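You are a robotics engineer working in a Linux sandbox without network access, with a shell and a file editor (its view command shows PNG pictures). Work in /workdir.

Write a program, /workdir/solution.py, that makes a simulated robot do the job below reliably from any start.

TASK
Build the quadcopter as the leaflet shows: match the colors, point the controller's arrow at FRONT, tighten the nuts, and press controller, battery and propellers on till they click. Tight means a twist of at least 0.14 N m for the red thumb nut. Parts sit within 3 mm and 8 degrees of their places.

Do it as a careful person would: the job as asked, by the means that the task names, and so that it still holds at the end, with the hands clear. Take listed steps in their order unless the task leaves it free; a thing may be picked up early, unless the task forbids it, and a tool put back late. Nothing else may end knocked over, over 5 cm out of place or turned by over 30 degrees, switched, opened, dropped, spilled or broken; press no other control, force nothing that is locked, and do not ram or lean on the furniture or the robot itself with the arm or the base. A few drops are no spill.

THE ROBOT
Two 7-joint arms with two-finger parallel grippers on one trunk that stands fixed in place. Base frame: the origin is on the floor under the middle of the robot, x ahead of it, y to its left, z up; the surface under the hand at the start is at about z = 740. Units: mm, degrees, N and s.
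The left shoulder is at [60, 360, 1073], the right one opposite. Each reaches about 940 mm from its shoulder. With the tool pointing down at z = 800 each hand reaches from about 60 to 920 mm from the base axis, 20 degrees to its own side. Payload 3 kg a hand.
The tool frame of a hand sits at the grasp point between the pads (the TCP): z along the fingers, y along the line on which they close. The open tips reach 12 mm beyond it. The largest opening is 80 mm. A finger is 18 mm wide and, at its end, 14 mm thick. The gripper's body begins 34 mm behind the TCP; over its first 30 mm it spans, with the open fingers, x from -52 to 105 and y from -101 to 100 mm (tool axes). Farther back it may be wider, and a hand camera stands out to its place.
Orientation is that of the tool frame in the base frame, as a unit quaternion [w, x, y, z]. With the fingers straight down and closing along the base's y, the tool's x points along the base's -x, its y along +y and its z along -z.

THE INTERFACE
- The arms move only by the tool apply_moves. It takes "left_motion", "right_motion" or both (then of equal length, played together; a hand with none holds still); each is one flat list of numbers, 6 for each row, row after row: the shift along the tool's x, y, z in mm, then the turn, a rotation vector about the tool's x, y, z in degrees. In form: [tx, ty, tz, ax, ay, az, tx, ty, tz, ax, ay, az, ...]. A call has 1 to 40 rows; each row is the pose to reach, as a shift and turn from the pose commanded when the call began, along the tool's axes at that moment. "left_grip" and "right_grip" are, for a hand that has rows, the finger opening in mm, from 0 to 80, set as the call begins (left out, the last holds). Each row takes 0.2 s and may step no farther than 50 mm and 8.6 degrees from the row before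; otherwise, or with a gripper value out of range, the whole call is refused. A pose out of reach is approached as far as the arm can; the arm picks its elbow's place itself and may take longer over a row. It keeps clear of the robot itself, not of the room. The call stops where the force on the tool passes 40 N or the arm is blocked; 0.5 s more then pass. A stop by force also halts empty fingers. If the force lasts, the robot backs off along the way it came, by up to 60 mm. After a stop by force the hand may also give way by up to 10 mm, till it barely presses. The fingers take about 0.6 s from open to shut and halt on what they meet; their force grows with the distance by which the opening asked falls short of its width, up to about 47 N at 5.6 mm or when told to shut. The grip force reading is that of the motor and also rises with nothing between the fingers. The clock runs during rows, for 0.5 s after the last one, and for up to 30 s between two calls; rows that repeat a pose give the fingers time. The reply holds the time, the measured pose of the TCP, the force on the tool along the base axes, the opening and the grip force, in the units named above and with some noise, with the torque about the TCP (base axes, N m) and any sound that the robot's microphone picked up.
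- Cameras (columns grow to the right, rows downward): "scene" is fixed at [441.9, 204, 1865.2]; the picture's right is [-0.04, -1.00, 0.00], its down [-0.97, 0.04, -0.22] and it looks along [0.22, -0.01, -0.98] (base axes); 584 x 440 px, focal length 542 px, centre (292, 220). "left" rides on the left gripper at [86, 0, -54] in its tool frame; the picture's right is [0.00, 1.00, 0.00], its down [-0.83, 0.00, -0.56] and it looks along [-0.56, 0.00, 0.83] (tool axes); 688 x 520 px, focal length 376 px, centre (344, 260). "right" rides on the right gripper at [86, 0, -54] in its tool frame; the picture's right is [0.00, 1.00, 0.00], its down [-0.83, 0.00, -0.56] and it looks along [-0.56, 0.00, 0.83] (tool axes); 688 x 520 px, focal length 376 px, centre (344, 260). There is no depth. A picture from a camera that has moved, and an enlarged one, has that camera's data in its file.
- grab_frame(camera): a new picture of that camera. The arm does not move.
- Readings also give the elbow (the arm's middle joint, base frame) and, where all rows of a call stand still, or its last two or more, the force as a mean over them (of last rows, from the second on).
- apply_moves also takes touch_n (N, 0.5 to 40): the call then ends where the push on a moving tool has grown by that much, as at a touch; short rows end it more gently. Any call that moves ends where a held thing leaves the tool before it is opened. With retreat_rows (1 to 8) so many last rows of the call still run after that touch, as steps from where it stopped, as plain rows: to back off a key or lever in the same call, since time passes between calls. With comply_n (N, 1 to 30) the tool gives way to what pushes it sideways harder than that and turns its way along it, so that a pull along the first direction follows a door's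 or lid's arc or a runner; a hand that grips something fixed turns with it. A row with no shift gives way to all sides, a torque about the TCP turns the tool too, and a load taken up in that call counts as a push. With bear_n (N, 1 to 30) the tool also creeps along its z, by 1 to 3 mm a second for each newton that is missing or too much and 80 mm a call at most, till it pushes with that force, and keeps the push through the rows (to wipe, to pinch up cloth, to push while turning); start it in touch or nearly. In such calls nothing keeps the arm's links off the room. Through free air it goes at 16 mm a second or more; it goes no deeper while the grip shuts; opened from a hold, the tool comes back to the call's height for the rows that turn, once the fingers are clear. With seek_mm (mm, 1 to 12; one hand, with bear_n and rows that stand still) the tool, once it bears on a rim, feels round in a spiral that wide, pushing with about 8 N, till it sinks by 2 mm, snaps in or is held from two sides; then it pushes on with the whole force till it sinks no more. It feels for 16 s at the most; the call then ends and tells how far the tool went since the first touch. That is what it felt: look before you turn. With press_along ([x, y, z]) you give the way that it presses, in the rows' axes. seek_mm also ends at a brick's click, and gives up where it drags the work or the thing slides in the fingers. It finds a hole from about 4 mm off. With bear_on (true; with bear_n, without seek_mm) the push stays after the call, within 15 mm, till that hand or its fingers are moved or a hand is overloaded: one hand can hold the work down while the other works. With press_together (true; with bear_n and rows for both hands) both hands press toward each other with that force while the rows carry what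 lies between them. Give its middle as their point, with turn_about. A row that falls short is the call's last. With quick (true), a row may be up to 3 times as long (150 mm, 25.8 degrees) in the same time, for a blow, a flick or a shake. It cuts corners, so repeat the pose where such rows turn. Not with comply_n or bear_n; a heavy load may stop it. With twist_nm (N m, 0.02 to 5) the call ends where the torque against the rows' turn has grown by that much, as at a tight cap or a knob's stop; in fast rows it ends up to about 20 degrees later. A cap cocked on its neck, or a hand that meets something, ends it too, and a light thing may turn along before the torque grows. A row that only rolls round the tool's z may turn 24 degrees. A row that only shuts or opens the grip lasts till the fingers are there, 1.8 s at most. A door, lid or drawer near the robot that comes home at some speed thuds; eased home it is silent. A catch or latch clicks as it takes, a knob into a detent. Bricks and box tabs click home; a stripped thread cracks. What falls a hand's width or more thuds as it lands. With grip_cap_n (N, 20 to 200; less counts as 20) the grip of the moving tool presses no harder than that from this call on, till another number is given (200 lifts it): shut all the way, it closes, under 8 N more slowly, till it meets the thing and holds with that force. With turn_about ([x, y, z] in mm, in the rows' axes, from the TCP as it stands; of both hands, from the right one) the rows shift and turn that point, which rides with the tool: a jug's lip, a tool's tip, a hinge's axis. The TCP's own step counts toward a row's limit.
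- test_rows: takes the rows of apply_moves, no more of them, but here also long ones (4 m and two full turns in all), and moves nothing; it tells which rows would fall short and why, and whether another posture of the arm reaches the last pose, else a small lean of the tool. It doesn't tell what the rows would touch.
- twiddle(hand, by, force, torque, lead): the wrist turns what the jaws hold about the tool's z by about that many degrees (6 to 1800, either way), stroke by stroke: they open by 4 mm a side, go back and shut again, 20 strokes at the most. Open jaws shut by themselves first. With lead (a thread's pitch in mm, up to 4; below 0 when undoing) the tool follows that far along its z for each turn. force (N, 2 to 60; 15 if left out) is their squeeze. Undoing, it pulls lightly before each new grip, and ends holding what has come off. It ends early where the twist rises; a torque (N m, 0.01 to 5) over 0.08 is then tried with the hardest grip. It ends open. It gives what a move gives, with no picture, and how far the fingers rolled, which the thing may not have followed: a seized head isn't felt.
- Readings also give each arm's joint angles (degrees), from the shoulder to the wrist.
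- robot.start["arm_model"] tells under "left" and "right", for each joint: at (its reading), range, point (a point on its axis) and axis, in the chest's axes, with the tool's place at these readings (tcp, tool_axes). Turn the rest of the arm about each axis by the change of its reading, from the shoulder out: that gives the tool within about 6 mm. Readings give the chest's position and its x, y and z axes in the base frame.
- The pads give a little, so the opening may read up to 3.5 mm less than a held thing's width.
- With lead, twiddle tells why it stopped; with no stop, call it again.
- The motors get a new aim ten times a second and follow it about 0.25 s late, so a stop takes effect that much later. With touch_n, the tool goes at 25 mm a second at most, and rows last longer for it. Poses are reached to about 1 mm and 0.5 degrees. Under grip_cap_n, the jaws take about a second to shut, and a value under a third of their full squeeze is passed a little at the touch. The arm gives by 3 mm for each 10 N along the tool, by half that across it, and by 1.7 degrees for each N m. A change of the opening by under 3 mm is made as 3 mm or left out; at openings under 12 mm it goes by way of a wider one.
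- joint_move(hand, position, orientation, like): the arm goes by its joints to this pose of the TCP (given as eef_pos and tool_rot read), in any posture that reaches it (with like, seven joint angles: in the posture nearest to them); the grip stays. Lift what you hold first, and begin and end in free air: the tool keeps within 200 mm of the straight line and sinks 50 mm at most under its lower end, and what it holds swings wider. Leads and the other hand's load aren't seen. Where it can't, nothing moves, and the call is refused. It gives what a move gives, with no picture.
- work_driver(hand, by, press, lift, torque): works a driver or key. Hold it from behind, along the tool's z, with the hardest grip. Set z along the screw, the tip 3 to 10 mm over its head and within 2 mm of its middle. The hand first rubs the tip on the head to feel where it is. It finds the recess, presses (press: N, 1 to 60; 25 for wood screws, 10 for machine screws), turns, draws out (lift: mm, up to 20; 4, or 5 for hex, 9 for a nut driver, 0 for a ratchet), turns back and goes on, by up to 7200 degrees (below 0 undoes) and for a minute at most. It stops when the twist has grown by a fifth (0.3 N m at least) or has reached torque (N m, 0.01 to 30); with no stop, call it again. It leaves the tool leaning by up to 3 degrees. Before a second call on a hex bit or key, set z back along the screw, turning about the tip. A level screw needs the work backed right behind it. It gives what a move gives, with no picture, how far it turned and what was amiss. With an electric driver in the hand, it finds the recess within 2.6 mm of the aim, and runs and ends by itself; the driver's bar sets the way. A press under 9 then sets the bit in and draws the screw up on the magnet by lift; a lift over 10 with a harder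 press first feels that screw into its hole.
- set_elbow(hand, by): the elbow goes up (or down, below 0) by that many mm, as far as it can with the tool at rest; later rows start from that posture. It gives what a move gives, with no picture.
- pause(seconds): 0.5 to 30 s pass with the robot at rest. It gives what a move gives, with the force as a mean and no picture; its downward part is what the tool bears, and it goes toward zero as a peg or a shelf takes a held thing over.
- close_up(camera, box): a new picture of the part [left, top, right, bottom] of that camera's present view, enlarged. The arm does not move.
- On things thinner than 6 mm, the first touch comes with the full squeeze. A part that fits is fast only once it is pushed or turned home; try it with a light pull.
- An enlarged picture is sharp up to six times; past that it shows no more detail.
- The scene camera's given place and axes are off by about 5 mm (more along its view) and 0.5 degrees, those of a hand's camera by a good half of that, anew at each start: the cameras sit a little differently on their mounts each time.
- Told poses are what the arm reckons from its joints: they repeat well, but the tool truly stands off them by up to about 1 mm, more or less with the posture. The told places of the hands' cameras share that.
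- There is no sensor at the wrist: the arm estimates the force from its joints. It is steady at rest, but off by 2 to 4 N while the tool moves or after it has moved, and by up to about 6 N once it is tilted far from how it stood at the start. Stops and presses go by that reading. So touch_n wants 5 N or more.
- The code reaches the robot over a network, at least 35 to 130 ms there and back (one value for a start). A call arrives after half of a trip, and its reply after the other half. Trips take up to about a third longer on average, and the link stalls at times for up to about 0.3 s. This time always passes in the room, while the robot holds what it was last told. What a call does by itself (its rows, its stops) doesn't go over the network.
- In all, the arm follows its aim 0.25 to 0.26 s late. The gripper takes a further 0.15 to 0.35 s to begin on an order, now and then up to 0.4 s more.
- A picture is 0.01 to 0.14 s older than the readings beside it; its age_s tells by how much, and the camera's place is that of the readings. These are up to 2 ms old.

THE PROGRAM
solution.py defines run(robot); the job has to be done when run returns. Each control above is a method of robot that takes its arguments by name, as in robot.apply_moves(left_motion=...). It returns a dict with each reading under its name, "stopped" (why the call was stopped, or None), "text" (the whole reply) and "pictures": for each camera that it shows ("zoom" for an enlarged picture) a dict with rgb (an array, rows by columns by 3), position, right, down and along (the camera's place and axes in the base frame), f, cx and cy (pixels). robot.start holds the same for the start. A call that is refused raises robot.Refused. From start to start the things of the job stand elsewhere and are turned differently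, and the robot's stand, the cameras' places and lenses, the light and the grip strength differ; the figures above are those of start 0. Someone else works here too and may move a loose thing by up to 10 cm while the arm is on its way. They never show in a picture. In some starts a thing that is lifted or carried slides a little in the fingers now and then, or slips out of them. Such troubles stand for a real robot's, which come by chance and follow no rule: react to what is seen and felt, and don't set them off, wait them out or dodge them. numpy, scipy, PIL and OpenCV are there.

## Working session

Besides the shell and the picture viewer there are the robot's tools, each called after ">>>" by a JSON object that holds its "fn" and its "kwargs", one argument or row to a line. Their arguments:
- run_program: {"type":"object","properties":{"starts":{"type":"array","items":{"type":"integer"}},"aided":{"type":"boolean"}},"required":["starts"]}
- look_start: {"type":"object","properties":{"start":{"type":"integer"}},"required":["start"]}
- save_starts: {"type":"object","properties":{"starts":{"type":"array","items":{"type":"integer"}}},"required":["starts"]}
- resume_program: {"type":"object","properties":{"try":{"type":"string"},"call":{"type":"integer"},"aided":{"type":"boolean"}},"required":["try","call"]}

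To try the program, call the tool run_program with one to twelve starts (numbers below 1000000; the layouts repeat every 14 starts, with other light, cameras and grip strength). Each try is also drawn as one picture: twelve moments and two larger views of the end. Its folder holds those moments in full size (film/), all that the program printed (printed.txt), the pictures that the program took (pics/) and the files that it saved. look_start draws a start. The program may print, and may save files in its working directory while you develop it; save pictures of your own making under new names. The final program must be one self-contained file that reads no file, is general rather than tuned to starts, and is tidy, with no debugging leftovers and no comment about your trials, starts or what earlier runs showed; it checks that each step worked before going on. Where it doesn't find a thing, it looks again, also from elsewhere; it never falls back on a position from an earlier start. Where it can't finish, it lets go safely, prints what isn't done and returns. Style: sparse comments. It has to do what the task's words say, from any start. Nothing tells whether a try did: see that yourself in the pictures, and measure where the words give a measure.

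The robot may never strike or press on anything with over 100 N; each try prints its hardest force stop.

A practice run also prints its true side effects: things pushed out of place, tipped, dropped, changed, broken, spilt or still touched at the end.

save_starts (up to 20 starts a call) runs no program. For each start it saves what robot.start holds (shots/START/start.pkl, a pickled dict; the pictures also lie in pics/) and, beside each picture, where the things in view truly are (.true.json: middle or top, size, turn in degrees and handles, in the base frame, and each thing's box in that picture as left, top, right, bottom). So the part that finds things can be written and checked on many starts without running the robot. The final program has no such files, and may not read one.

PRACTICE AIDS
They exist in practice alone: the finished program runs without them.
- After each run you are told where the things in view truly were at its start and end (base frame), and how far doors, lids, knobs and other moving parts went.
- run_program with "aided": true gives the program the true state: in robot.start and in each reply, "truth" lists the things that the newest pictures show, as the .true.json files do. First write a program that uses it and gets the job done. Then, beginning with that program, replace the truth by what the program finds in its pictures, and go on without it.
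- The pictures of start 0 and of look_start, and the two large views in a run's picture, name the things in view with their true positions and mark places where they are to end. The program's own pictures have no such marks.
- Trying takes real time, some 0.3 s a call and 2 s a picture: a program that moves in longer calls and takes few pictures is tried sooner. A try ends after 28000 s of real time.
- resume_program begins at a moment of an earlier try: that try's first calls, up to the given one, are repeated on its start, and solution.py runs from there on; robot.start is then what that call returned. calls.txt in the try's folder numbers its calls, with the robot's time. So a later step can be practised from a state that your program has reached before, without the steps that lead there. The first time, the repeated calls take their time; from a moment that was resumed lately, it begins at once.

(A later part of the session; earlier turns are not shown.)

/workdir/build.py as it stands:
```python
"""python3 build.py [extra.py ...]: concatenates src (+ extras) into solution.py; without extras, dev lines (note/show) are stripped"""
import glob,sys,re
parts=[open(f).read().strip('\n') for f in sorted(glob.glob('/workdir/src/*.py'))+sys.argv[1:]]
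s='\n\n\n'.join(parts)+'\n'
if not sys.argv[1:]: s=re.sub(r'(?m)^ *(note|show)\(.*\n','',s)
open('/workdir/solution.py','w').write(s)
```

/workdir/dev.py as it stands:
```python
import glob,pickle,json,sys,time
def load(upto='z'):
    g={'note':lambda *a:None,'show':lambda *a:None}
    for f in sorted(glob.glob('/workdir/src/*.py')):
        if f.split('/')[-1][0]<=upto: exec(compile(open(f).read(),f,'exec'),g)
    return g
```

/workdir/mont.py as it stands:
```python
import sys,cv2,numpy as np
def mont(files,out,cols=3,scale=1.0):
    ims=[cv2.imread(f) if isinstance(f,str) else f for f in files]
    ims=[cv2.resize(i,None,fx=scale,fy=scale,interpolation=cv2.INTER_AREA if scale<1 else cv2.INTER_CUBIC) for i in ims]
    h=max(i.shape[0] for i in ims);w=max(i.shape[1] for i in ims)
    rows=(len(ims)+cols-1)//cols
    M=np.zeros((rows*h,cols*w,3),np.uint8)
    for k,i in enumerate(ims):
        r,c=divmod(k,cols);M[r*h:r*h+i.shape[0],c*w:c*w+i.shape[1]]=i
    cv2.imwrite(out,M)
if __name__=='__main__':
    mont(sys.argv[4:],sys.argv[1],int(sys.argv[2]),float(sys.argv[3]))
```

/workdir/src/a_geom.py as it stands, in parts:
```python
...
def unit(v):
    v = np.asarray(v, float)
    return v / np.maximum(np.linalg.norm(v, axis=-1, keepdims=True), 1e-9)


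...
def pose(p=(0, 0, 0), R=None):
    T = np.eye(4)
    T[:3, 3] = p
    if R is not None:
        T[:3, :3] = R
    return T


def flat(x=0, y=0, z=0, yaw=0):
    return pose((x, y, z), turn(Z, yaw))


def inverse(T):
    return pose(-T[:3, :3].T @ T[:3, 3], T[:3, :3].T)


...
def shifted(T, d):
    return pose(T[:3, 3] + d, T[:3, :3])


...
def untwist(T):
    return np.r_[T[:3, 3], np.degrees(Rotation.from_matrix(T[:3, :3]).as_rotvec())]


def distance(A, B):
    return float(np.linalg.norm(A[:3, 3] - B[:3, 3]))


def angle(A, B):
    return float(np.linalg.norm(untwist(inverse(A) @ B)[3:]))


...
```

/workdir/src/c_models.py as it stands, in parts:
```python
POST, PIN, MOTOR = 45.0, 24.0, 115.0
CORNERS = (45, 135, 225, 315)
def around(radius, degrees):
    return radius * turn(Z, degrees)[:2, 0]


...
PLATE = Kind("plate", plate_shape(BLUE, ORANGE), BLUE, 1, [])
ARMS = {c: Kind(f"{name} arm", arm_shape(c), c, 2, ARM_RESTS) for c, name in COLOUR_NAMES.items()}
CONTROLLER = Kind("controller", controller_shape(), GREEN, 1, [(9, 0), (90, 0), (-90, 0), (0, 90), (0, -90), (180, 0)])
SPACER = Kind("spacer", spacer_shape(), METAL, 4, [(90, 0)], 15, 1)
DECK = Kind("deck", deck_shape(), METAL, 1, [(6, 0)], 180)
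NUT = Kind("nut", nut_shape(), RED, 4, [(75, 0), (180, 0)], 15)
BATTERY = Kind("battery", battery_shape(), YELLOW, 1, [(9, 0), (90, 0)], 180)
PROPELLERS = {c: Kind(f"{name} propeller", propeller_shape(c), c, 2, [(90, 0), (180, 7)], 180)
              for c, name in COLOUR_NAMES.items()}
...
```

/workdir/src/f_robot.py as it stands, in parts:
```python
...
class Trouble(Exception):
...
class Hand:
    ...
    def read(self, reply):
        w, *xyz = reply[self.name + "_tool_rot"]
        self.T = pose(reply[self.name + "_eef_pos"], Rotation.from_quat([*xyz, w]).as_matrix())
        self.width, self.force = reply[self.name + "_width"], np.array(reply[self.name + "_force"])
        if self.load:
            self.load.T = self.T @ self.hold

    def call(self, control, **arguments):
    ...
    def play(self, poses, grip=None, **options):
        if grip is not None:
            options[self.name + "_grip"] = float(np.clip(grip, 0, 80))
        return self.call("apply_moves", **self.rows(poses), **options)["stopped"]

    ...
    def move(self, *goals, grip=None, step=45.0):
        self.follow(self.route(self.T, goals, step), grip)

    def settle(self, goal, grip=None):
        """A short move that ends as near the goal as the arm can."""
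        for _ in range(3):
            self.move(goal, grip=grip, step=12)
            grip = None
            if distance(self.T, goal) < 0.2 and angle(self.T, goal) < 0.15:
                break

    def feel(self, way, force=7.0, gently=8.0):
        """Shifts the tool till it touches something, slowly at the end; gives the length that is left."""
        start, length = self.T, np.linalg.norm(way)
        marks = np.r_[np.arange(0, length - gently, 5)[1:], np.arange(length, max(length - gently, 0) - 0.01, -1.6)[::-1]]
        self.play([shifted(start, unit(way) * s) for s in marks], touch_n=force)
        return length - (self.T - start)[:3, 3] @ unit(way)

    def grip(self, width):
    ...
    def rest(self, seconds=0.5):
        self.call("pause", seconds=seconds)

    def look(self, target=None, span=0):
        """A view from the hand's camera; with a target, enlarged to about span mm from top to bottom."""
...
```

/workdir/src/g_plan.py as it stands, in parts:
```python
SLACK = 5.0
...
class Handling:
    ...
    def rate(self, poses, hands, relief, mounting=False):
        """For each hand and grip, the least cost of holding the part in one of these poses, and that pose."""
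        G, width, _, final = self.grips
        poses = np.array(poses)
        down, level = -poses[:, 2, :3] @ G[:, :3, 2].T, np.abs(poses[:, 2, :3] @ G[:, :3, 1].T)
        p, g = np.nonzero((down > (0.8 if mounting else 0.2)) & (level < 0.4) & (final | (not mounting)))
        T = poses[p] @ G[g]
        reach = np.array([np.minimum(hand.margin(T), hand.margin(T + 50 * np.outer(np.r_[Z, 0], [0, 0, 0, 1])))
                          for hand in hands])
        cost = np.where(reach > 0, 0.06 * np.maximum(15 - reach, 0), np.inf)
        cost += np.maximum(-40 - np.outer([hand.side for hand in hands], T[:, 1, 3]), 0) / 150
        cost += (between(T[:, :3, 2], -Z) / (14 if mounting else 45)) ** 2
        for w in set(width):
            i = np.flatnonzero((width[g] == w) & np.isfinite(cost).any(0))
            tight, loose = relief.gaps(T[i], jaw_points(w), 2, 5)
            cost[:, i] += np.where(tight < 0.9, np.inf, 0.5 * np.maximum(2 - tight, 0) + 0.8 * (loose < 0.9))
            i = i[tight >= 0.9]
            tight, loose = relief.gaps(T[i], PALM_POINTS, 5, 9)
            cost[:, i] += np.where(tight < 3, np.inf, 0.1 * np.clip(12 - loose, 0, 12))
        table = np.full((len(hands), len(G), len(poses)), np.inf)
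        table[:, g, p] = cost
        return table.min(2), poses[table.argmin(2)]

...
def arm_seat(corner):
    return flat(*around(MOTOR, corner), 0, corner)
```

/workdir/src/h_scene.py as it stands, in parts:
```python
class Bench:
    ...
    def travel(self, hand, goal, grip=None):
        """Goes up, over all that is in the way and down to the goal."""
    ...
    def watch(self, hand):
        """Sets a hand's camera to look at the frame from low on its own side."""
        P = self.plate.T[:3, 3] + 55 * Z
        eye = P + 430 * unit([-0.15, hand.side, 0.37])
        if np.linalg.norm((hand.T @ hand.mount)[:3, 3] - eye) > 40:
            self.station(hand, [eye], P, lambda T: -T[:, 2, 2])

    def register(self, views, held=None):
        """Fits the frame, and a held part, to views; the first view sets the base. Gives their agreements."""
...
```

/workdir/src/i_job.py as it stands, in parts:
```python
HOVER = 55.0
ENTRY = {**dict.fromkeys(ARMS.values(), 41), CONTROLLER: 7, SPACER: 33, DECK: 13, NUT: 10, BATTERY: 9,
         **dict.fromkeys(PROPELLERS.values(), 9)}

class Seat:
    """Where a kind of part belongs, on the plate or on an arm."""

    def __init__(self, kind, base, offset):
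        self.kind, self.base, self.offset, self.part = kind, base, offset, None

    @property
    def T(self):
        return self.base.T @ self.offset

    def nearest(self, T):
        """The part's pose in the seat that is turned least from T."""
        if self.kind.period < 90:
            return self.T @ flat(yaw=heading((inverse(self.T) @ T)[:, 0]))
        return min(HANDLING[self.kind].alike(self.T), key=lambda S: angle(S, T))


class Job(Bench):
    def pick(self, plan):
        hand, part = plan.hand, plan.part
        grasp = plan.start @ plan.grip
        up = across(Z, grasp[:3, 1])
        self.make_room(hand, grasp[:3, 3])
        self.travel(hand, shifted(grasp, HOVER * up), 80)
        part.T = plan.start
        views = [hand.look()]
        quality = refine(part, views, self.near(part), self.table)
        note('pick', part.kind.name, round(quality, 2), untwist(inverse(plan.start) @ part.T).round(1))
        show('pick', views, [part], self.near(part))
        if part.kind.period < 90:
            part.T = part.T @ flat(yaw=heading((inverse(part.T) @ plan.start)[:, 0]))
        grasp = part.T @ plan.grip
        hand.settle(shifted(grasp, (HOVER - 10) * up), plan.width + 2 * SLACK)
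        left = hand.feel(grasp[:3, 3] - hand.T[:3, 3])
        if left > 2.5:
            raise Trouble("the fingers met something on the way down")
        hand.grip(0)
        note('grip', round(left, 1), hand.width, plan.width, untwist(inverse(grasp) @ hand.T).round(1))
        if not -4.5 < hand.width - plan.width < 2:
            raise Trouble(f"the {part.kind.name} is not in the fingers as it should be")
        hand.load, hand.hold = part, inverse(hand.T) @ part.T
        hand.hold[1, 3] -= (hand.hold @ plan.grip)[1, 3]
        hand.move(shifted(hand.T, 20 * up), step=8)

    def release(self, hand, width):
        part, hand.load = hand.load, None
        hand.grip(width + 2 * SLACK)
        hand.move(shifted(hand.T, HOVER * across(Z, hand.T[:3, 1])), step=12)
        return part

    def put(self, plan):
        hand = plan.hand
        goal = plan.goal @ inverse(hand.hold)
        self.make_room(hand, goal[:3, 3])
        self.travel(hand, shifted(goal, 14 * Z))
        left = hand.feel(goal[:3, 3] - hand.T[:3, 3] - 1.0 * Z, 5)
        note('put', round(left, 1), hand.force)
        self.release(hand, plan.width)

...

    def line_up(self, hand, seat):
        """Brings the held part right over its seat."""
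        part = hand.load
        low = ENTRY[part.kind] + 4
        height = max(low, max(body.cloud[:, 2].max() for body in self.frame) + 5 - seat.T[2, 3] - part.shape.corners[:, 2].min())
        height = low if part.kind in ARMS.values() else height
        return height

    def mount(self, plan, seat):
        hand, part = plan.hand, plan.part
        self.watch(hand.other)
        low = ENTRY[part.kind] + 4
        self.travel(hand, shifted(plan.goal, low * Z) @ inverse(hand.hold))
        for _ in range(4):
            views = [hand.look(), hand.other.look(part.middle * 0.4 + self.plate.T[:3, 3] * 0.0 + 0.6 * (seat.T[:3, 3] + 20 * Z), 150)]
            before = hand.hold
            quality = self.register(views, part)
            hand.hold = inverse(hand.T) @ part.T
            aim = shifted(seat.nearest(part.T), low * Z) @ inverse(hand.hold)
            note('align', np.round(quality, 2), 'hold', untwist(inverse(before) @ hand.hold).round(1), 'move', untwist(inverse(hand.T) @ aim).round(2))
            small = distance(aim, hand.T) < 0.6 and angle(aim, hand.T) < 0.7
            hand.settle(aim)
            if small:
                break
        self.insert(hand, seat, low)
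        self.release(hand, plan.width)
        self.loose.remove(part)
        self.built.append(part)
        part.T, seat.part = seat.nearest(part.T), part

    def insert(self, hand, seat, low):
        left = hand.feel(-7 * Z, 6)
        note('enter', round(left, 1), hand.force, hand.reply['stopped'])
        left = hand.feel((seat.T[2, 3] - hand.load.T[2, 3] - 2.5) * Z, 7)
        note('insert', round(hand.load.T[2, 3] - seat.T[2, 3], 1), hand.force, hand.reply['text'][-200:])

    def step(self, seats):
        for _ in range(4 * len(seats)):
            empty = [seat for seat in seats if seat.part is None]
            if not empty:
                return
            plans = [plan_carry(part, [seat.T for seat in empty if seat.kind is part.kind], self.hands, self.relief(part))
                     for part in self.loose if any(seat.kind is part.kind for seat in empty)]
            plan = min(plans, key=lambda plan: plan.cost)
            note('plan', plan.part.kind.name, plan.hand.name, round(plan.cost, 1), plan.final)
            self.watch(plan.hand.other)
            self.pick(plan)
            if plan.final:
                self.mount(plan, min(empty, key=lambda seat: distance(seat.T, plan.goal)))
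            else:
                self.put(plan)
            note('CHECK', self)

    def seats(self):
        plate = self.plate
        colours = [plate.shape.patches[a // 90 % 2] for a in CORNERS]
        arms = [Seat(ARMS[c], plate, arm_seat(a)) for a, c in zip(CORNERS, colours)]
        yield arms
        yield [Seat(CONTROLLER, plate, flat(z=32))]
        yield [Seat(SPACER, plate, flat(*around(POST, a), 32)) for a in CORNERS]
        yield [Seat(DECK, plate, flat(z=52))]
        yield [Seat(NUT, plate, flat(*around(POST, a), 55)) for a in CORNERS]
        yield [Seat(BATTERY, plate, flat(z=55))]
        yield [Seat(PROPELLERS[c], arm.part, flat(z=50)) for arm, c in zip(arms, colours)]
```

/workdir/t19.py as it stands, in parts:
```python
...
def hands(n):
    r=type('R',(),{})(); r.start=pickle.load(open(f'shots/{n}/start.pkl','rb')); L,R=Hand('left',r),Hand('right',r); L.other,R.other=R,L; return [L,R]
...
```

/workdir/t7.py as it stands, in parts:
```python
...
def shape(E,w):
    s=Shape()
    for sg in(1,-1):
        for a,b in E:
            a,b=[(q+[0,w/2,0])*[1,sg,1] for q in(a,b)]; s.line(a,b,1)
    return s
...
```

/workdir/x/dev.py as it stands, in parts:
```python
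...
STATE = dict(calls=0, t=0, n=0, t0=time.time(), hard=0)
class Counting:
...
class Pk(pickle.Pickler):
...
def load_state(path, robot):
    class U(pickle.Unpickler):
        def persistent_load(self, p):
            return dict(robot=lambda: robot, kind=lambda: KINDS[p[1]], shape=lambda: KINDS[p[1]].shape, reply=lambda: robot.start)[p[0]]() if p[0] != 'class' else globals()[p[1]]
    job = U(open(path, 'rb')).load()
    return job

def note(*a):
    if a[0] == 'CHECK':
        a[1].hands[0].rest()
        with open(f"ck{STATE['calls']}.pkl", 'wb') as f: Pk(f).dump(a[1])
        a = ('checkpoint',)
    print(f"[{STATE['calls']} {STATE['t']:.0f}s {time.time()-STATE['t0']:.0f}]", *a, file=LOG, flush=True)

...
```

```bash
cd /workdir; cat runs/009_start5/dev.txt | cut -c1-330; ls runs/009_start5; sed -n 40,62p runs/009_start5/calls.txt | cut -c1-200
```

```text
[23 22s 23] mount left [-1.4 -0.3 -1.9  0.   0.   0.1] 0.93
[23 22s 23] mount right [ 2.   0.5 -0.9 -0.1  0.1  0.2] 0.92
[23 22s 28]     plate [694. -28. 772.] [(0, 0.86), (0, 0.84), (0, 0.84), (0, 0.86), (0, 0.86), (0, 0.86)]
[23 22s 30]     blue arm [771. 309. 776.] [(0, 0.77), (177, 0.27), (135, 0.2), (117, 0.21), (1, 0.72), (143, 0.27), (149, 0.27), (60, 0.16), (0, 0.77)]
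[23 22s 31]     blue arm [ 787. -252.  754.] [(81, 0.07), (103, 0.08), (74, 0.08), (94, 0.07), (88, 0.09), (88, 0.09)]
[23 22s 33]     blue arm [770. 251. 776.] [(141, 0.41), (180, 0.28), (0, 0.75), (180, 0.25), (143, 0.24), (0, 0.69), (62, 0.26), (116, 0.15), (0, 0.75)]
[23 22s 35]     orange arm [ 783. -309.  750.] [(90, 0.08), (100, 0.06), (88, 0.08), (105, 0.07), (88, 0.08)]
[23 22s 37]     orange arm [740. 156. 767.] [(15, 0.65), (0, 0.28), (164, 0.44), (121, 0.19), (147, 0.38), (143, 0.13), (180, 0.15), (155, 0.15), (15, 0.65)]
[23 22s 38]     orange arm [773. 367. 776.] [(176, 0.1), (0, 0.55), (137, 0.14), (130, 0.21), (0, 0.5), (0, 0.55)]
[23 22s 40]     orange arm [ 795. -367.  747.] [(83, 0.05), (89, 0.04), (92, 0.04), (109, 0.07), (85, 0.04), (109, 0.07)]
[23 22s 41]     orange arm [ 787. -370.  747.] [(92, 0.06), (101, 0.04), (70, 0.08), (69, 0.06), (90, 0.04), (70, 0.08)]
[23 22s 42]     orange arm [ 797. -370.  748.] [(91, 0.04), (89, 0.04), (68, 0.07), (69, 0.07), (68, 0.07)]
[23 22s 44]     orange arm [773. 367. 776.] [(0, 0.55), (175, 0.16), (130, 0.21), (138, 0.14), (163, 0.16), (126, 0.16), (0, 0.55)]
[23 22s 45]     orange arm [ 787. -313.  749.] [(92, 0.07), (84, 0.04), (62, 0.08), (100, 0.07), (62, 0.08)]
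[23 22s 46]     orange arm [ 766. -311.  749.] [(86, 0.05), (100, 0.07), (88, 0.07), (104, 0.07), (100, 0.07)]
[23 22s 48]     orange arm [ 768. -371.  747.] [(92, 0.05), (100, 0.05), (95, 0.04), (90, 0.04), (69, 0.06), (69, 0.06)]
[23 22s 50]     orange arm [773. 367. 776.] [(0, 0.55), (126, 0.13), (124, 0.11), (0, 0.5), (179, 0.16), (32, 0.26), (139, 0.14), (0, 0.55)]
[23 22s 51]     orange arm [ 788. -370.  747.] [(102, 0.05), (70, 0.08), (100, 0.06), (111, 0.06), (70, 0.08)]
[23 22s 52]     orange arm [773. 367. 776.] [(0, 0.55), (179, 0.12), (145, 0.18), (0, 0.5), (133, 0.23), (169, 0.07), (0, 0.55)]
[23 22s 54]     orange arm [ 771. -311.  749.] [(100, 0.07), (101, 0.06), (81, 0.07), (87, 0.06), (100, 0.07)]
[23 22s 55]     orange arm [ 771. -311.  749.] [(99, 0.07), (100, 0.07), (96, 0.06), (94, 0.04), (119, 0.05), (100, 0.07)]
[23 22s 56]     orange arm [ 769. -311.  749.] [(98, 0.04), (100, 0.07), (86, 0.07), (100, 0.07)]
[23 22s 57]     orange arm [ 788. -371.  747.] [(70, 0.08), (96, 0.05), (103, 0.04), (92, 0.06), (70, 0.08)]
[23 22s 58]     orange arm [773. 367. 776.] [(0, 0.55), (0, 0.5), (174, 0.11), (133, 0.23), (142, 0.13), (133, 0.12), (147, 0.21), (0, 0.55)]
[23 22s 60]     orange arm [ 786. -309.  750.] [(89, 0.08), (81, 0.07), (104, 0.07), (100, 0.07), (89, 0.08)]
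[23 22s 61]     orange arm [ 790. -307.  750.] [(100, 0.07), (104, 0.08), (95, 0.05), (94, 0.07), (68, 0.06), (104, 0.08)]
[23 22s 62]     orange arm [ 680. -695.  773.] [(66, 0.24), (148, 0.2), (108, 0.06), (98, 0.26), (112, 0.05), (157, 0.24), (127, 0.12), (114, 0.25), (98, 0.26)]
[23 22s 63]     controller [647. 190. 753.] [(0, 0.65), (0, 0.69), (0, 0.48), (4, 0.37), (0, 0.64), (0, 0.52), (5, 0.43), (0, 0.52), (0, 0.69)]
[23 22s 65]     battery [ 650. -348.  759.] [(0, 0.95), (0, 0.9), (69, 0.59), (96, 0.47), (0, 0.9), (0, 0.95), (0, 0.9), (0, 0.95), (0, 0.95)]
[23 22s 66]     nut [ 680. -444.  758.] [(169, 0.41), (0, 0.72), (27, 0.38), (26, 0.4), (52, 0.28), (50, 0.22), (0, 0.72)]
[23 22s 66]     nut [ 679. -403.  757.] [(168, 0.45), (0, 0.74), (46, 0.29), (41, 0.31), (0, 0.74)]
[23 22s 67]     nut [ 628. -456.  757.] [(176, 0.35), (0, 0.67), (52, 0.22), (46, 0.41), (57, 0.24), (42, 0.38), (0, 0.67)]
[23 22s 67]     nut [ 625. -405.  757.] [(166, 0.49), (0, 0.68), (44, 0.42), (37, 0.5), (43, 0.29), (0, 0.68)]
[23 22s 68]     blue propeller [ 776. -251.  756.] [(0, 0.88), (179, 0.75), (0, 0.88)]
[23 22s 69]     blue propeller [ 785. -425.  756.] [(0, 0.87), (179, 0.73), (128, 0.37), (0, 0.87)]
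[23 22s 70]     orange propeller [ 779. -309.  756.] [(180, 0.59), (0, 0.67), (0, 0.67)]
[23 22s 70]     orange propeller [ 781. -367.  756.] [(0, 0.7), (180, 0.59), (103, 0.29), (89, 0.28), (0, 0.7)]
[23 22s 72]     deck [ 646. -265.  753.] [(0, 0.61), (0, 0.54), (1, 0.87), (0, 0.92), (0, 0.92), (1, 0.87), (0, 0.61), (2, 0.51), (0, 0.92)]
[23 22s 73]     spacer [778. 445. 749.] [(0, 0.94), (0, 0.94)]
[23 22s 73]     spacer [652. 365. 757.] [(0, 0.98), (0, 0.98)]
[23 22s 73]     spacer [760. 408. 757.] [(0, 0.9), (0, 0.9)]
[23 22s 73]     spacer [612. 341. 757.] [(0, 0.88), (94, 0.42), (92, 0.34), (92, 0.4), (0, 0.88)]
[27 63s 98]     orange arm [773. 367. 777.] [(0, 0.56), (131, 0.07), (0, 0.51), (119, 0.17), (141, 0.08), (171, 0.19), (0, 0.56)]
[27 63s 100]     orange arm [772. 367. 777.] [(0, 0.56), (0, 0.51), (124, 0.19), (121, 0.08), (126, 0.2), (119, 0.08), (0, 0.56)]
[27 63s 101]     orange arm [773. 368. 777.] [(117, 0.12), (130, 0.12), (0, 0.51), (172, 0.18), (17, 0.21), (0, 0.51)]
[27 63s 102]     orange arm [773. 367. 777.] [(0, 0.55), (127, 0.2), (0, 0.51), (171, 0.19), (119, 0.09), (97, 0.08), (0, 0.55)]
[27 63s 104]     orange arm [773. 367. 777.] [(172, 0.19), (122, 0.12), (0, 0.55), (0, 0.51), (120, 0.13), (124, 0.09), (0, 0.55)]
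[27 63s 106]     orange arm [772. 367. 777.] [(0, 0.56), (131, 0.07), (172, 0.18), (122, 0.14), (0, 0.51), (151, 0.08), (54, 0.08), (125, 0.19), (0, 0.56)]
[27 63s 106]     orange arm [ 733. -724.  762.] [(133, 0.17), (155, 0.18), (138, 0.18), (107, 0.18), (65, 0.24), (138, 0.15), (68, 0.3), (67, 0.16), (68, 0.3)]
[32 88s 124]     orange arm [773. 367. 777.] [(0, 0.56), (131, 0.07), (0, 0.51), (119, 0.17), (141, 0.08), (171, 0.19), (0, 0.56)]
[32 88s 125]     orange arm [772. 367. 777.] [(0, 0.56), (0, 0.51), (124, 0.19), (121, 0.08), (126, 0.2), (119, 0.08), (0, 0.56)]
[32 88s 127]     orange arm [773. 368. 777.] [(117, 0.12), (130, 0.12), (0, 0.51), (172, 0.18), (17, 0.21), (0, 0.51)]
[32 88s 128]     orange arm [773. 367. 777.] [(0, 0.55), (127, 0.2), (0, 0.51), (171, 0.19), (119, 0.09), (97, 0.08), (0, 0.55)]
[32 88s 130]     orange arm [773. 367. 777.] [(172, 0.19), (122, 0.12), (0, 0.55), (0, 0.51), (120, 0.13), (124, 0.09), (0, 0.55)]
[32 88s 131]     orange arm [772. 367. 777.] [(0, 0.56), (131, 0.07), (172, 0.18), (122, 0.14), (0, 0.51), (151, 0.08), (54, 0.08), (125, 0.19), (0, 0.56)]
[36 106s 145]     orange arm [773. 367. 777.] [(0, 0.56), (131, 0.07), (0, 0.51), (119, 0.17), (141, 0.08), (171, 0.19), (0, 0.56)]
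[36 106s 146]     orange arm [772. 367. 777.] [(0, 0.56), (0, 0.51), (124, 0.19), (121, 0.08), (126, 0.2), (119, 0.08), (0, 0.56)]
[36 106s 148]     orange arm [773. 368. 777.] [(117, 0.12), (130, 0.12), (0, 0.51), (172, 0.18), (17, 0.21), (0, 0.51)]
[36 106s 149]     orange arm [773. 367. 777.] [(0, 0.55), (127, 0.2), (0, 0.51), (171, 0.19), (119, 0.09), (97, 0.08), (0, 0.55)]
[36 106s 151]     orange arm [773. 367. 777.] [(172, 0.19), (122, 0.12), (0, 0.55), (0, 0.51), (120, 0.13), (124, 0.09), (0, 0.55)]
[36 106s 153]     orange arm [772. 367. 777.] [(0, 0.56), (131, 0.07), (172, 0.18), (122, 0.14), (0, 0.51), (151, 0.08), (54, 0.08), (125, 0.19), (0, 0.56)]
[36 106s 155] stock [('orange a', np.float64(0.56), 0)] 19
[37 119s 161] checkpoint
[39 126s 168] pick plate 0.91 [-0.   0.2 -0.5  0.   0.  -0.2]
[44 134s 173] grip -0.2 15.4 15.8 [-0.2 -0.3  0.1  0.1  0.1  0.3]
[47 142s 182] put 1.5 [-0.4  0.9  0.1]
[51 146s 185] checkpoint
[51 146s 192] plan orange arm left 0.1 True
[55 164s 204] pick orange arm 0.79 [-0.  -0.2 -0.2  0.  -0.  -0.2]
[60 172s 209] grip 0.6 17.0 17.8 [ 0.5 -0.  -0.7 -0.2  0.2 -0.1]
[64 179s 220] align [0.81 0.69] hold [-0.2  0.3 -0.2  0.3 -0.1 -0.3] move [ 0.21 -0.17 -0.76 -0.49  0.16 -0.37]
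[69 183s 225] align [0.82 0.69] hold [-0.  0. -0.  0. -0.  0.] move [-0.71  0.67 -0.21  0.07 -0.16  0.22]
[74 186s 230] align [0.82 0.69] hold [-0.   0.1 -0.   0.1  0.   0.1] move [ 0.36 -0.26 -0.6  -0.08  0.34  0.24]
[79 189s 235] align [0.81 0.69] hold [ 0. -0. -0. -0. -0.  0.] move [ 0.35 -0.61 -0.59 -0.09  0.22 -0.21]
[83 194s 241] enter -0.1 [-1.1 -0.5  0. ] None
[84 197s 246] insert -0.6 [-0.9  0.3  1.6] .0], [0.0, 1.0, 0.0], [0.0, 0.0, 1.0]]
stopped in row 12 (left hand): the force on the tool changed by as much as was asked; the commanded pose now lies on the row's line, as far along as the tool got
[87 201s 249] checkpoint
[87 201s 249] plan blue arm left 0.3 True
[89 205s 252] pick blue arm 0.75 [-0.2 -0.6  0.2  0.   0.  -0. ]
[94 213s 258] grip 0.2 17.3 17.8 [-0.2 -0.3 -0.3  0.2 -0.2  0.1]
[98 218s 266] align [0.87 0.68] hold [ 0.2  0.1 -0.2  0.1 -0.1  0.5] move [-1.74 -0.92  0.73  0.19  0.03 -0.01]
[103 221s 271] align [0.87 0.7 ] hold [ 0.1 -0.1  0.  -0.  -0.1 -0.1] move [ 0.1  -0.08  0.21  0.13  0.01 -0.09]
[107 226s 277] enter 0.0 [-1.4  1.1 -0.1] None
[108 229s 281] insert 0.1 [-1.8  0.   4. ] lbow: [181.0, -365.9, 1376.0]
left joints allow a turn about the tool's z of: [300.0, -70.0]
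chest position: [-0.2, -0.0, 1073.1]
chest axes: [[1.0, 0.0, 0.0001], [0.0, 1.0, 0.0], [-0.0001, 0.0, 1.0]]
[111 233s 284] checkpoint
[111 233s 284] plan blue arm left 1.0 True
[113 237s 288] pick blue arm 0.74 [-0.  -0.6  0.3  0.   0.   0. ]
[118 245s 293] grip 0.7 17.3 17.8 [ 0.3 -0.  -0.7  0.1 -0.  -0. ]
[122 253s 304] align [0.8 0.8] hold [ 0.1 -0.  -0.   0.2 -0.2  0.3] move [-1.52 -0.63 -0.62  0.14  0.3   0.67]
[127 257s 311] align [0.29 0.66] hold [ 1.3  0.4 -0.9  0.1 -0.3  0.1] move [-41.09 -43.56 -30.92   0.18   8.12   0.07]
[132 262s 320] align [0.   0.73] hold [-1.1 -0.   1.   0.3  0.1 -0. ] move [-3.67419557e+10 -1.85707151e+10 -4.74522713e+08  2.19000000e+00  7.93000000e+00 -2.09500000e+01]
calls.txt
ck111.pkl
ck37.pkl
ck51.pkl
ck87.pkl
dev.txt
film
film.png
pics
printed.txt
s0039_pick.jpg
s0050_reg.jpg
s0055_pick.jpg
s0064_reg.jpg
s0069_reg.jpg
s0074_reg.jpg
s0079_reg.jpg
s0089_pick.jpg
s0098_reg.jpg
s0103_reg.jpg
s0113_pick.jpg
s0122_reg.jpg
s0127_reg.jpg
s0132_reg.jpg
solution.py
40 127.5 s apply_moves
41 128.4 s apply_moves
42 129.4 s apply_moves
43 132.5 s apply_moves
44 133.7 s apply_moves
45 135.0 s apply_moves
46 139.3 s apply_moves
47 141.6 s apply_moves
48 142.7 s apply_moves
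49 144.5 s apply_moves
50 144.5 s grab_frame
51 145.7 s pause
52 155.9 s apply_moves
53 162.7 s apply_moves
54 164.5 s apply_moves
55 164.5 s grab_frame
56 166.1 s apply_moves
57 167.1 s apply_moves
58 168.0 s apply_moves
59 171.2 s apply_moves
60 172.3 s apply_moves
61 173.7 s apply_moves
62 179.4 s apply_moves
```

```bash
cd /workdir; python3 mont.py v/a.png 1 1 runs/009_start5/s0079_reg.jpg runs/009_start5/s0122_reg.jpg
```

```text
(no output)
```

View /workdir/v/a.png

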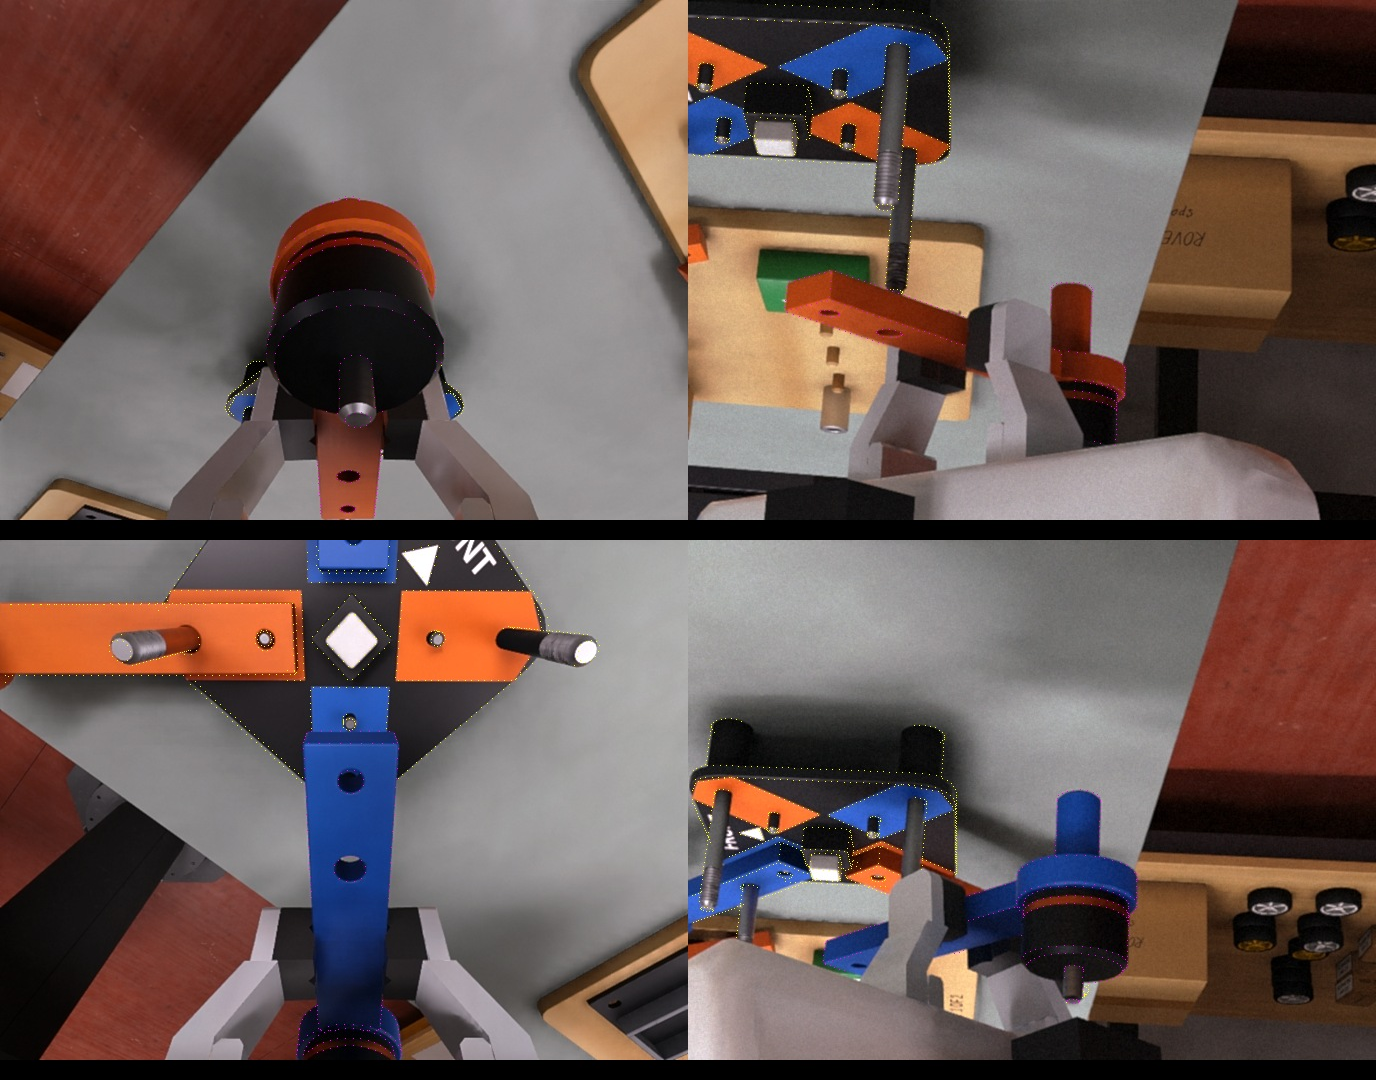

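```bash
cd /workdir; python3 - <<'E'
s=open('src/a_geom.py').read()
s=s.replace('''def inverse(T):
    return pose(-T[:3, :3].T @ T[:3, 3], T[:3, :3].T)
''','''def inverse(T):
    return np.linalg.inv(T)
''')
open('src/a_geom.py','w').write(s)
s=open('x/dev.py').read()
s=s.replace("    job = U(open(path, 'rb')).load()\n","""    job = U(open(path, 'rb')).load()
    STATE['calls'] = int(path.split('ck')[-1][:-4])
    for h in job.hands: h.read(robot.start)
    for b in job.frame + job.loose: b.T = pose(b.T[:3, 3], Rotation.from_matrix(b.T[:3, :3]).as_matrix())
""")
s=s.replace("    print(f\"[{STATE","    if a[0] == '   ' and not STATE.get('verbose'): return\n    print(f\"[{STATE")
open('x/dev.py','w').write(s)
E
cat > x/e2.py <<'E'
def run(robot):
    job = load_state('/workdir/runs/009_start5/ck111.pkl', Counting(robot))
    h = job.hands[0]
    T0 = h.T.copy()
    def tell(s): note(s, untwist(inverse(T0) @ h.T).round(2), h.force)
    h.rest(1); tell('rest')
    for d, n in [((0,0,0),2), ((0,0,0),2), ((0.5,0,0),2), ((0.5,0,0),2), ((0,0,0),6), ((0,0.5,0),2), ((0,0.5,0),6), ((0,0,0.5),2), ((0,0,0.5),6), ((-1,0,0),2),((0,0,0),2),((0,-1,0),6),((0,0,0),6),((0,0,-1),6),((0,0,0),6)]:
        h.call('apply_moves', left_motion=[float(v) for v in list(d)+[0,0,0]]*n); tell(f'{d} x{n}')
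    h.rest(1); tell('rest'); h.rest(3); tell('rest')
    note(h.reply['text'])
    note(h.reply.keys())
E
python3 build.py x/dev.py x/e2.py
```

```text
(no output)
```

>>> {"fn": "resume_program", "kwargs": {
  "try": "009_start5",
  "call": 111
}}

```text
start 5: the program ran to its end; ended at 260 s after 18 calls; force stops 0; side effects: none; picture: runs/010_start5/film.png
truly, at the start (base frame, mm): quadcopter belly plate middle [694.0, -29.0, 773.0], turned -175.0 degrees; orange motor arm middle [772.0, 366.0, 777.0], turned -1.0 degrees; deck spacer middle [777.0, 443.0, 750.0], turned -151.0 degrees; blue motor arm middle [771.0, 308.0, 777.0], turned -1.0 degrees; deck spacer middle [611.0, 340.0, 758.0], turned 122.0 degrees; orange motor arm middle [739.0, 155.0, 768.0], turned 0.0 degrees; deck spacer middle [651.0, 364.0, 758.0], turned -108.0 degrees; blue motor arm middle [770.0, 250.0, 777.0], turned -1.0 degrees; deck spacer middle [759.0, 407.0, 758.0], turned 125.0 degrees; battery deck middle [646.0, -265.0, 754.0], turned -87.0 degrees; orange propeller middle [778.0, -309.0, 757.0], turned 3.0 degrees; red thumb nut middle [679.0, -403.0, 758.0], turned -87.0 degrees; blue propeller middle [775.0, -251.0, 757.0], turned 3.0 degrees; red thumb nut middle [680.0, -443.0, 758.0], turned -162.0 degrees; orange propeller middle [781.0, -367.0, 757.0], turned 3.0 degrees; red thumb nut middle [625.0, -406.0, 758.0], turned -87.0 degrees
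truly, at the end (base frame, mm): quadcopter belly plate middle [639.0, -1.0, 773.0], turned -90.0 degrees; orange motor arm middle [587.0, 50.0, 770.0], turned 135.0 degrees; deck spacer middle [777.0, 443.0, 750.0], turned -151.0 degrees; blue motor arm middle [692.0, 51.0, 770.0], turned 45.0 degrees; deck spacer middle [611.0, 340.0, 758.0], turned 122.0 degrees; orange motor arm middle [739.0, 155.0, 768.0], turned 0.0 degrees; deck spacer middle [651.0, 364.0, 758.0], turned -108.0 degrees; blue motor arm middle [770.0, 250.0, 777.0], turned -1.0 degrees; deck spacer middle [759.0, 407.0, 758.0], turned 125.0 degrees; battery deck middle [646.0, -265.0, 754.0], turned -87.0 degrees; orange propeller middle [778.0, -309.0, 757.0], turned 3.0 degrees; red thumb nut middle [679.0, -403.0, 758.0], turned -87.0 degrees; blue propeller middle [775.0, -251.0, 757.0], turned 3.0 degrees; red thumb nut middle [680.0, -443.0, 758.0], turned -162.0 degrees; orange propeller middle [781.0, -367.0, 757.0], turned 3.0 degrees; red thumb nut middle [625.0, -406.0, 758.0], turned -87.0 degrees
```

```bash
cd /workdir; cat $(ls -d runs/* | tail -1)/dev.txt | cut -c1-600
```

```text
[112 235s 154] rest [ 0.01 -0.   -0.1  -0.   -0.    0.  ] [-1.3  1.1  0.6]
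[113 236s 155] (0, 0, 0) x2 [ 0.01 -0.   -0.1  -0.   -0.    0.  ] [-1.3  1.1  0.5]
[114 237s 155] (0, 0, 0) x2 [ 0.01 -0.   -0.1  -0.   -0.    0.  ] [-1.4  1.1  0.5]
[115 238s 156] (0.5, 0, 0) x2 [ 0.  0.  0. -0. -0.  0.] [-1.3  1.1  0.5]
[116 238s 156] (0.5, 0, 0) x2 [ 1.03 -0.01 -0.27  0.09 -0.21  0.01] [-1.2  1.5  0.2]
[117 240s 157] (0, 0, 0) x6 [ 1.02 -0.01 -0.17  0.04 -0.11  0.  ] [-1.2  1.4  0.2]
[118 241s 158] (0, 0.5, 0) x2 [ 1.02 -0.01 -0.17  0.04 -0.11  0.  ] [-1.2  1.5  0.2]
[119 243s 159] (0, 0.5, 0) x6 [ 0.96  0.91 -0.19  0.04 -0.11  0.  ] [-1.1  1.2  0. ]
[120 244s 159] (0, 0, 0.5) x2 [ 0.97  0.91 -0.29  0.15 -0.06  0.01] [-1.1  1.2  0. ]
[121 246s 160] (0, 0, 0.5) x6 [ 0.69  0.92  0.79  0.15 -0.06  0.01] [-1.   0.7  0.3]
[122 247s 161] (-1, 0, 0) x2 [-0.22  0.72  0.67  0.04 -0.11  0.  ] [-1.2  0.2  0.2]
[123 248s 161] (0, 0, 0) x2 [-0.21  0.72  0.57  0.04 -0.11  0.  ] [-1.2  0.2  0.2]
[124 249s 162] (0, -1, 0) x6 [ 0.1  -0.2   0.82  0.04 -0.11  0.  ] [-1.3 -0.1  0. ]
[125 251s 163] (0, 0, 0) x6 [ 0.1  -0.2   0.82  0.04 -0.11  0.  ] [-1.3  0.   0. ]
[126 253s 164] (0, 0, -1) x6 [ 0.12 -0.08 -0.39  0.04 -0.11  0.  ] [-1.6 -0.3 -0.3]
[127 254s 165] (0, 0, 0) x6 [ 0.12 -0.08 -0.39  0.04 -0.11  0.  ] [-1.6 -0.3 -0.3]
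[128 256s 166] rest [ 0.12 -0.08 -0.39  0.04 -0.11  0.  ] [-1.6 -0.3 -0.3]
[129 260s 168] rest [ 0.12 -0.08 -0.39  0.04 -0.11  0.  ] [-1.7 -0.3 -0.3]
[129 260s 168] time_s: 259.6
left_eef_pos: [691.3, 52.4, 824.3]
left_tool_rot: [-0.057, -0.377, 0.924, -0.03]
left_force: [-1.7, -0.3, -0.3]
left_mean force: [-1.64, -0.28, -0.28]
left_wrist_torque: [0.04, -0.3, -0.06]
left_width: 28.2
left_grasp_force: 0.0
left_joint angles: [34.9, 46.7, -12.7, 86.5, 21.2, 51.2, 56.5]
left_elbow: [304.1, 212.1, 1231.0]
right_eef_pos: [593.1, -298.9, 947.7]
right_tool_rot: [0.258, -0.647, 0.699, 0.163]
right_force: [-3.1, 0.2, 1.2]
right_mean force: [-3.1, 0.14, 1.14]
right_wrist_torque: [-0.23, -0.01, -0.24]
right_width: 80.0
right_grasp_force: 0.1
right_joint angles: [-8.0, 7.2, 7.6, 132.3, 52.3, 44.0, -126.1]
right_elbow: [181.1, -365.9, 1376.1]
chest position: [-0.1, -0.0, 1073.1]
chest axes: [[1.0, 0.0, 0.0], [0.0, 1.0, 0.0], [0.0, 0.0, 1.0]]
[129 260s 168] dict_keys(['stopped', 'text', 'time_s', 'left_eef_pos', 'left_tool_rot', 'left_force', 'left_mean force', 'left_wrist_torque', 'left_width', 'left_grasp_force', 'left_joint angles', 'left_elbow', 'right_eef_pos', 'right_tool_rot', 'right_force', 'right_mean force', 'right_wrist_torque', 'right_width', 'right_grasp_force', 'right_joint angles', 'right_elbow', 'chest position', 'chest axes', 'pictures'])
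```

```bash
cd /workdir
python3 - <<'E'
s=open('src/f_robot.py').read()
a=s.index('    def settle('); b=s.index('    def feel(')
s=s[:a]+s[b:]
s=s.replace('''    def feel(self, way, force=7.0, gently=8.0):
        """Shifts the tool till it touches something, slowly at the end; gives the length that is left."""
        start, length = self.T, np.linalg.norm(way)
        marks = np.r_[np.arange(0, length - gently, 5)[1:], np.arange(length, max(length - gently, 0) - 0.01, -1.6)[::-1]]
        self.play([shifted(start, unit(way) * s) for s in marks], touch_n=force)
        return length - (self.T - start)[:3, 3] @ unit(way)
''','''    def feel(self, goal, way, force=7.0, gently=8.0):
        """Goes to the goal along that way till the tool touches something, slowly at the end; gives the length left."""
        length = (goal - self.T)[:3, 3] @ way
        slow = np.arange(0, min(gently, length - 1), 1.6)
        marks = np.r_[slow, np.arange(gently, length - 2, 5)][::-1]
        self.play([shifted(goal, -s * way) for s in marks], touch_n=force)
        return (goal - self.T)[:3, 3] @ way

    def press(self, force, rows=8):
        """Pushes straight down."""
        self.play([self.T] * rows, bear_n=force, press_along=[float(v) for v in -self.T[2, :3]])
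''')
open('src/f_robot.py','w').write(s)

s=open('src/g_plan.py').read()
s=s.replace('''        for w in set(width):
''','''        cost += 1.2 * mounting * (self.kind in ARMS.values()) * (G[g, 0, 0] > 0)  # the motor would block the camera
        for w in set(width):
''')
open('src/g_plan.py','w').write(s)

s=open('src/i_job.py').read()
a=s.index('class Seat:'); b=s.index('    def nearest(')
s=s[:a]+'''class Seat:
    """Where a kind of part belongs on the part in another seat."""

    def __init__(self, kind, under, offset, part=None):
        self.kind, self.under, self.offset, self.part = kind, under, offset, part

    @property
    def T(self):
        return self.under.part.T @ self.offset

'''+s[b:]
s=s.replace('''        hand.settle(shifted(grasp, (HOVER - 10) * up), plan.width + 2 * SLACK)
        left = hand.feel(grasp[:3, 3] - hand.T[:3, 3])
''','''        hand.move(shifted(grasp, (HOVER - 10) * up), grip=plan.width + 2 * SLACK, step=8)
        left = hand.feel(grasp, -up)
''')
s=s.replace("left = hand.feel(goal[:3, 3] - hand.T[:3, 3] - 1.0 * Z, 5)","left = hand.feel(shifted(goal, -Z), -Z, 5)")
a=s.index('    def line_up('); b=s.index('    def step(')
s=s[:a]+'''    def mount(self, plan, seat):
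        hand, part = plan.hand, plan.part
        entry = ENTRY[part.kind]

        def aim(height):
            return shifted(seat.nearest(part.T), height * Z) @ inverse(hand.hold)

        self.watch(hand.other)
        self.travel(hand, shifted(plan.goal, (entry + 9) * Z) @ inverse(hand.hold))
        for _ in range(4):
            views = [hand.look(), hand.other.look(0.6 * seat.T[:3, 3] + 0.4 * self.plate.T[:3, 3] + 35 * Z, 160)]
            before = hand.hold
            quality = self.register(views, part)
            hand.hold = inverse(hand.T) @ part.T
            note('align', np.round(quality, 2), 'hold', untwist(inverse(before) @ hand.hold).round(1), 'move', untwist(inverse(hand.T) @ aim(entry + 9)).round(2))
            if distance(aim(entry + 9), hand.T) < 3.5 and angle(aim(0), hand.T) < 2.5:
                break
            hand.move(aim(entry + 9), step=12)
        for height in (5.5, 2):
            hand.move(aim(entry + height))
            note('  at', height, untwist(inverse(seat.nearest(part.T)) @ part.T).round(2))
        left = hand.feel(aim(entry - 4), -Z, 6)
        note('enter', round(left, 1), untwist(inverse(seat.nearest(part.T)) @ part.T).round(2), hand.force, hand.reply['stopped'])
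        if part.kind is NUT:
            note('CHECK', self)
            raise Trouble('stop')
        hand.feel(aim(-2.5), -Z, 7)
        note('insert', untwist(inverse(seat.nearest(part.T)) @ part.T).round(2), hand.force, said(hand.reply))
        if part.kind in (CONTROLLER, BATTERY, *PROPELLERS.values()):
            for force in (12, 20, 30):
                hand.press(force)
                note('press', force, untwist(inverse(seat.nearest(part.T)) @ part.T).round(2), hand.force, said(hand.reply))
        self.release(hand, plan.width)
        self.loose.remove(part)
        self.built.append(part)
        part.T, seat.part = seat.nearest(part.T), part

'''+s[b:]
a=s.index('    def seats(')
s=s[:a]+'''    def leaflet(self):
        """The seats, step by step."""
        plate = Seat(PLATE, None, None, self.plate)
        colours = [self.plate.shape.patches[a // 90 % 2] for a in CORNERS]
        arms = [Seat(ARMS[c], plate, arm_seat(a)) for a, c in zip(CORNERS, colours)]
        return [arms, [Seat(CONTROLLER, plate, flat(z=32))], [Seat(SPACER, plate, flat(*around(POST, a), 32)) for a in CORNERS],
                [Seat(DECK, plate, flat(z=52))], [Seat(NUT, plate, flat(*around(POST, a), 55)) for a in CORNERS],
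                [Seat(BATTERY, plate, flat(z=55))], [Seat(PROPELLERS[c], arm, flat(z=50)) for arm, c in zip(arms, colours)]]
'''
open('src/i_job.py','w').write(s)
s=open('x/dev.py').read()
s+='''
def said(reply):
    usual = ('time_s', 'left_eef', 'left_tool', 'left_force', 'left_mean', 'left_wrist', 'left_width', 'left_grasp', 'left_joint', 'left_elbow', 'left joints', 'chest')
    return [l[:150] for l in reply['text'].replace('right', 'left').split('\\n') if not l.startswith(usual)]
'''
open('x/dev.py','w').write(s)
E
cat > x/e2.py <<'E'
def run(robot):
    job = load_state('/workdir/runs/009_start5/ck111.pkl', Counting(robot))
    job.steps = job.leaflet()
    for b in job.built:
        min(job.steps[0], key=lambda s: distance(s.T, b.T)).part = b
    try:
        for s in job.steps: job.step(s)
    except Trouble as e: note(e)
E
python3 build.py x/dev.py x/e2.py
```

```text
(no output)
```

>>> {"fn": "resume_program", "kwargs": {
  "try": "009_start5",
  "call": 111
}}

```text
start 5: the program ran to its end; ended at 346 s after 54 calls; force stops 0; side effects: none; picture: runs/011_start5/film.png
truly, at the start (base frame, mm): quadcopter belly plate middle [694.0, -29.0, 773.0], turned -175.0 degrees; orange motor arm middle [772.0, 366.0, 777.0], turned -1.0 degrees; deck spacer middle [777.0, 443.0, 750.0], turned -151.0 degrees; blue motor arm middle [771.0, 308.0, 777.0], turned -1.0 degrees; deck spacer middle [611.0, 340.0, 758.0], turned 122.0 degrees; orange motor arm middle [739.0, 155.0, 768.0], turned 0.0 degrees; deck spacer middle [651.0, 364.0, 758.0], turned -108.0 degrees; blue motor arm middle [770.0, 250.0, 777.0], turned -1.0 degrees; deck spacer middle [759.0, 407.0, 758.0], turned 125.0 degrees; battery deck middle [646.0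, -265.0, 754.0], turned -87.0 degrees; orange propeller middle [778.0, -309.0, 757.0], turned 3.0 degrees; red thumb nut middle [679.0, -403.0, 758.0], turned -87.0 degrees; blue propeller middle [775.0, -251.0, 757.0], turned 3.0 degrees; red thumb nut middle [680.0, -443.0, 758.0], turned -162.0 degrees; orange propeller middle [781.0, -367.0, 757.0], turned 3.0 degrees; red thumb nut middle [625.0, -406.0, 758.0], turned -87.0 degrees
truly, at the end (base frame, mm): quadcopter belly plate middle [639.0, -1.0, 773.0], turned -90.0 degrees; orange motor arm middle [587.0, 50.0, 770.0], turned 135.0 degrees; deck spacer middle [777.0, 443.0, 750.0], turned -151.0 degrees; blue motor arm middle [691.0, 51.0, 770.0], turned 45.0 degrees; deck spacer middle [611.0, 340.0, 758.0], turned 122.0 degrees; orange motor arm middle [691.0, -53.0, 770.0], turned -45.0 degrees; deck spacer middle [651.0, 364.0, 758.0], turned -108.0 degrees; blue motor arm middle [587.0, -53.0, 770.0], turned -134.0 degrees; deck spacer middle [759.0, 407.0, 758.0], turned 125.0 degrees; battery deck middle [646.0, -265.0, 754.0], turned -87.0 degrees; orange propeller middle [778.0, -309.0, 757.0], turned 3.0 degrees; red thumb nut middle [679.0, -403.0, 758.0], turned -87.0 degrees; blue propeller middle [775.0, -251.0, 757.0], turned 3.0 degrees; red thumb nut middle [680.0, -443.0, 758.0], turned -162.0 degrees; orange propeller middle [781.0, -367.0, 757.0], turned 3.0 degrees; red thumb nut middle [625.0, -406.0, 758.0], turned -87.0 degrees
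```

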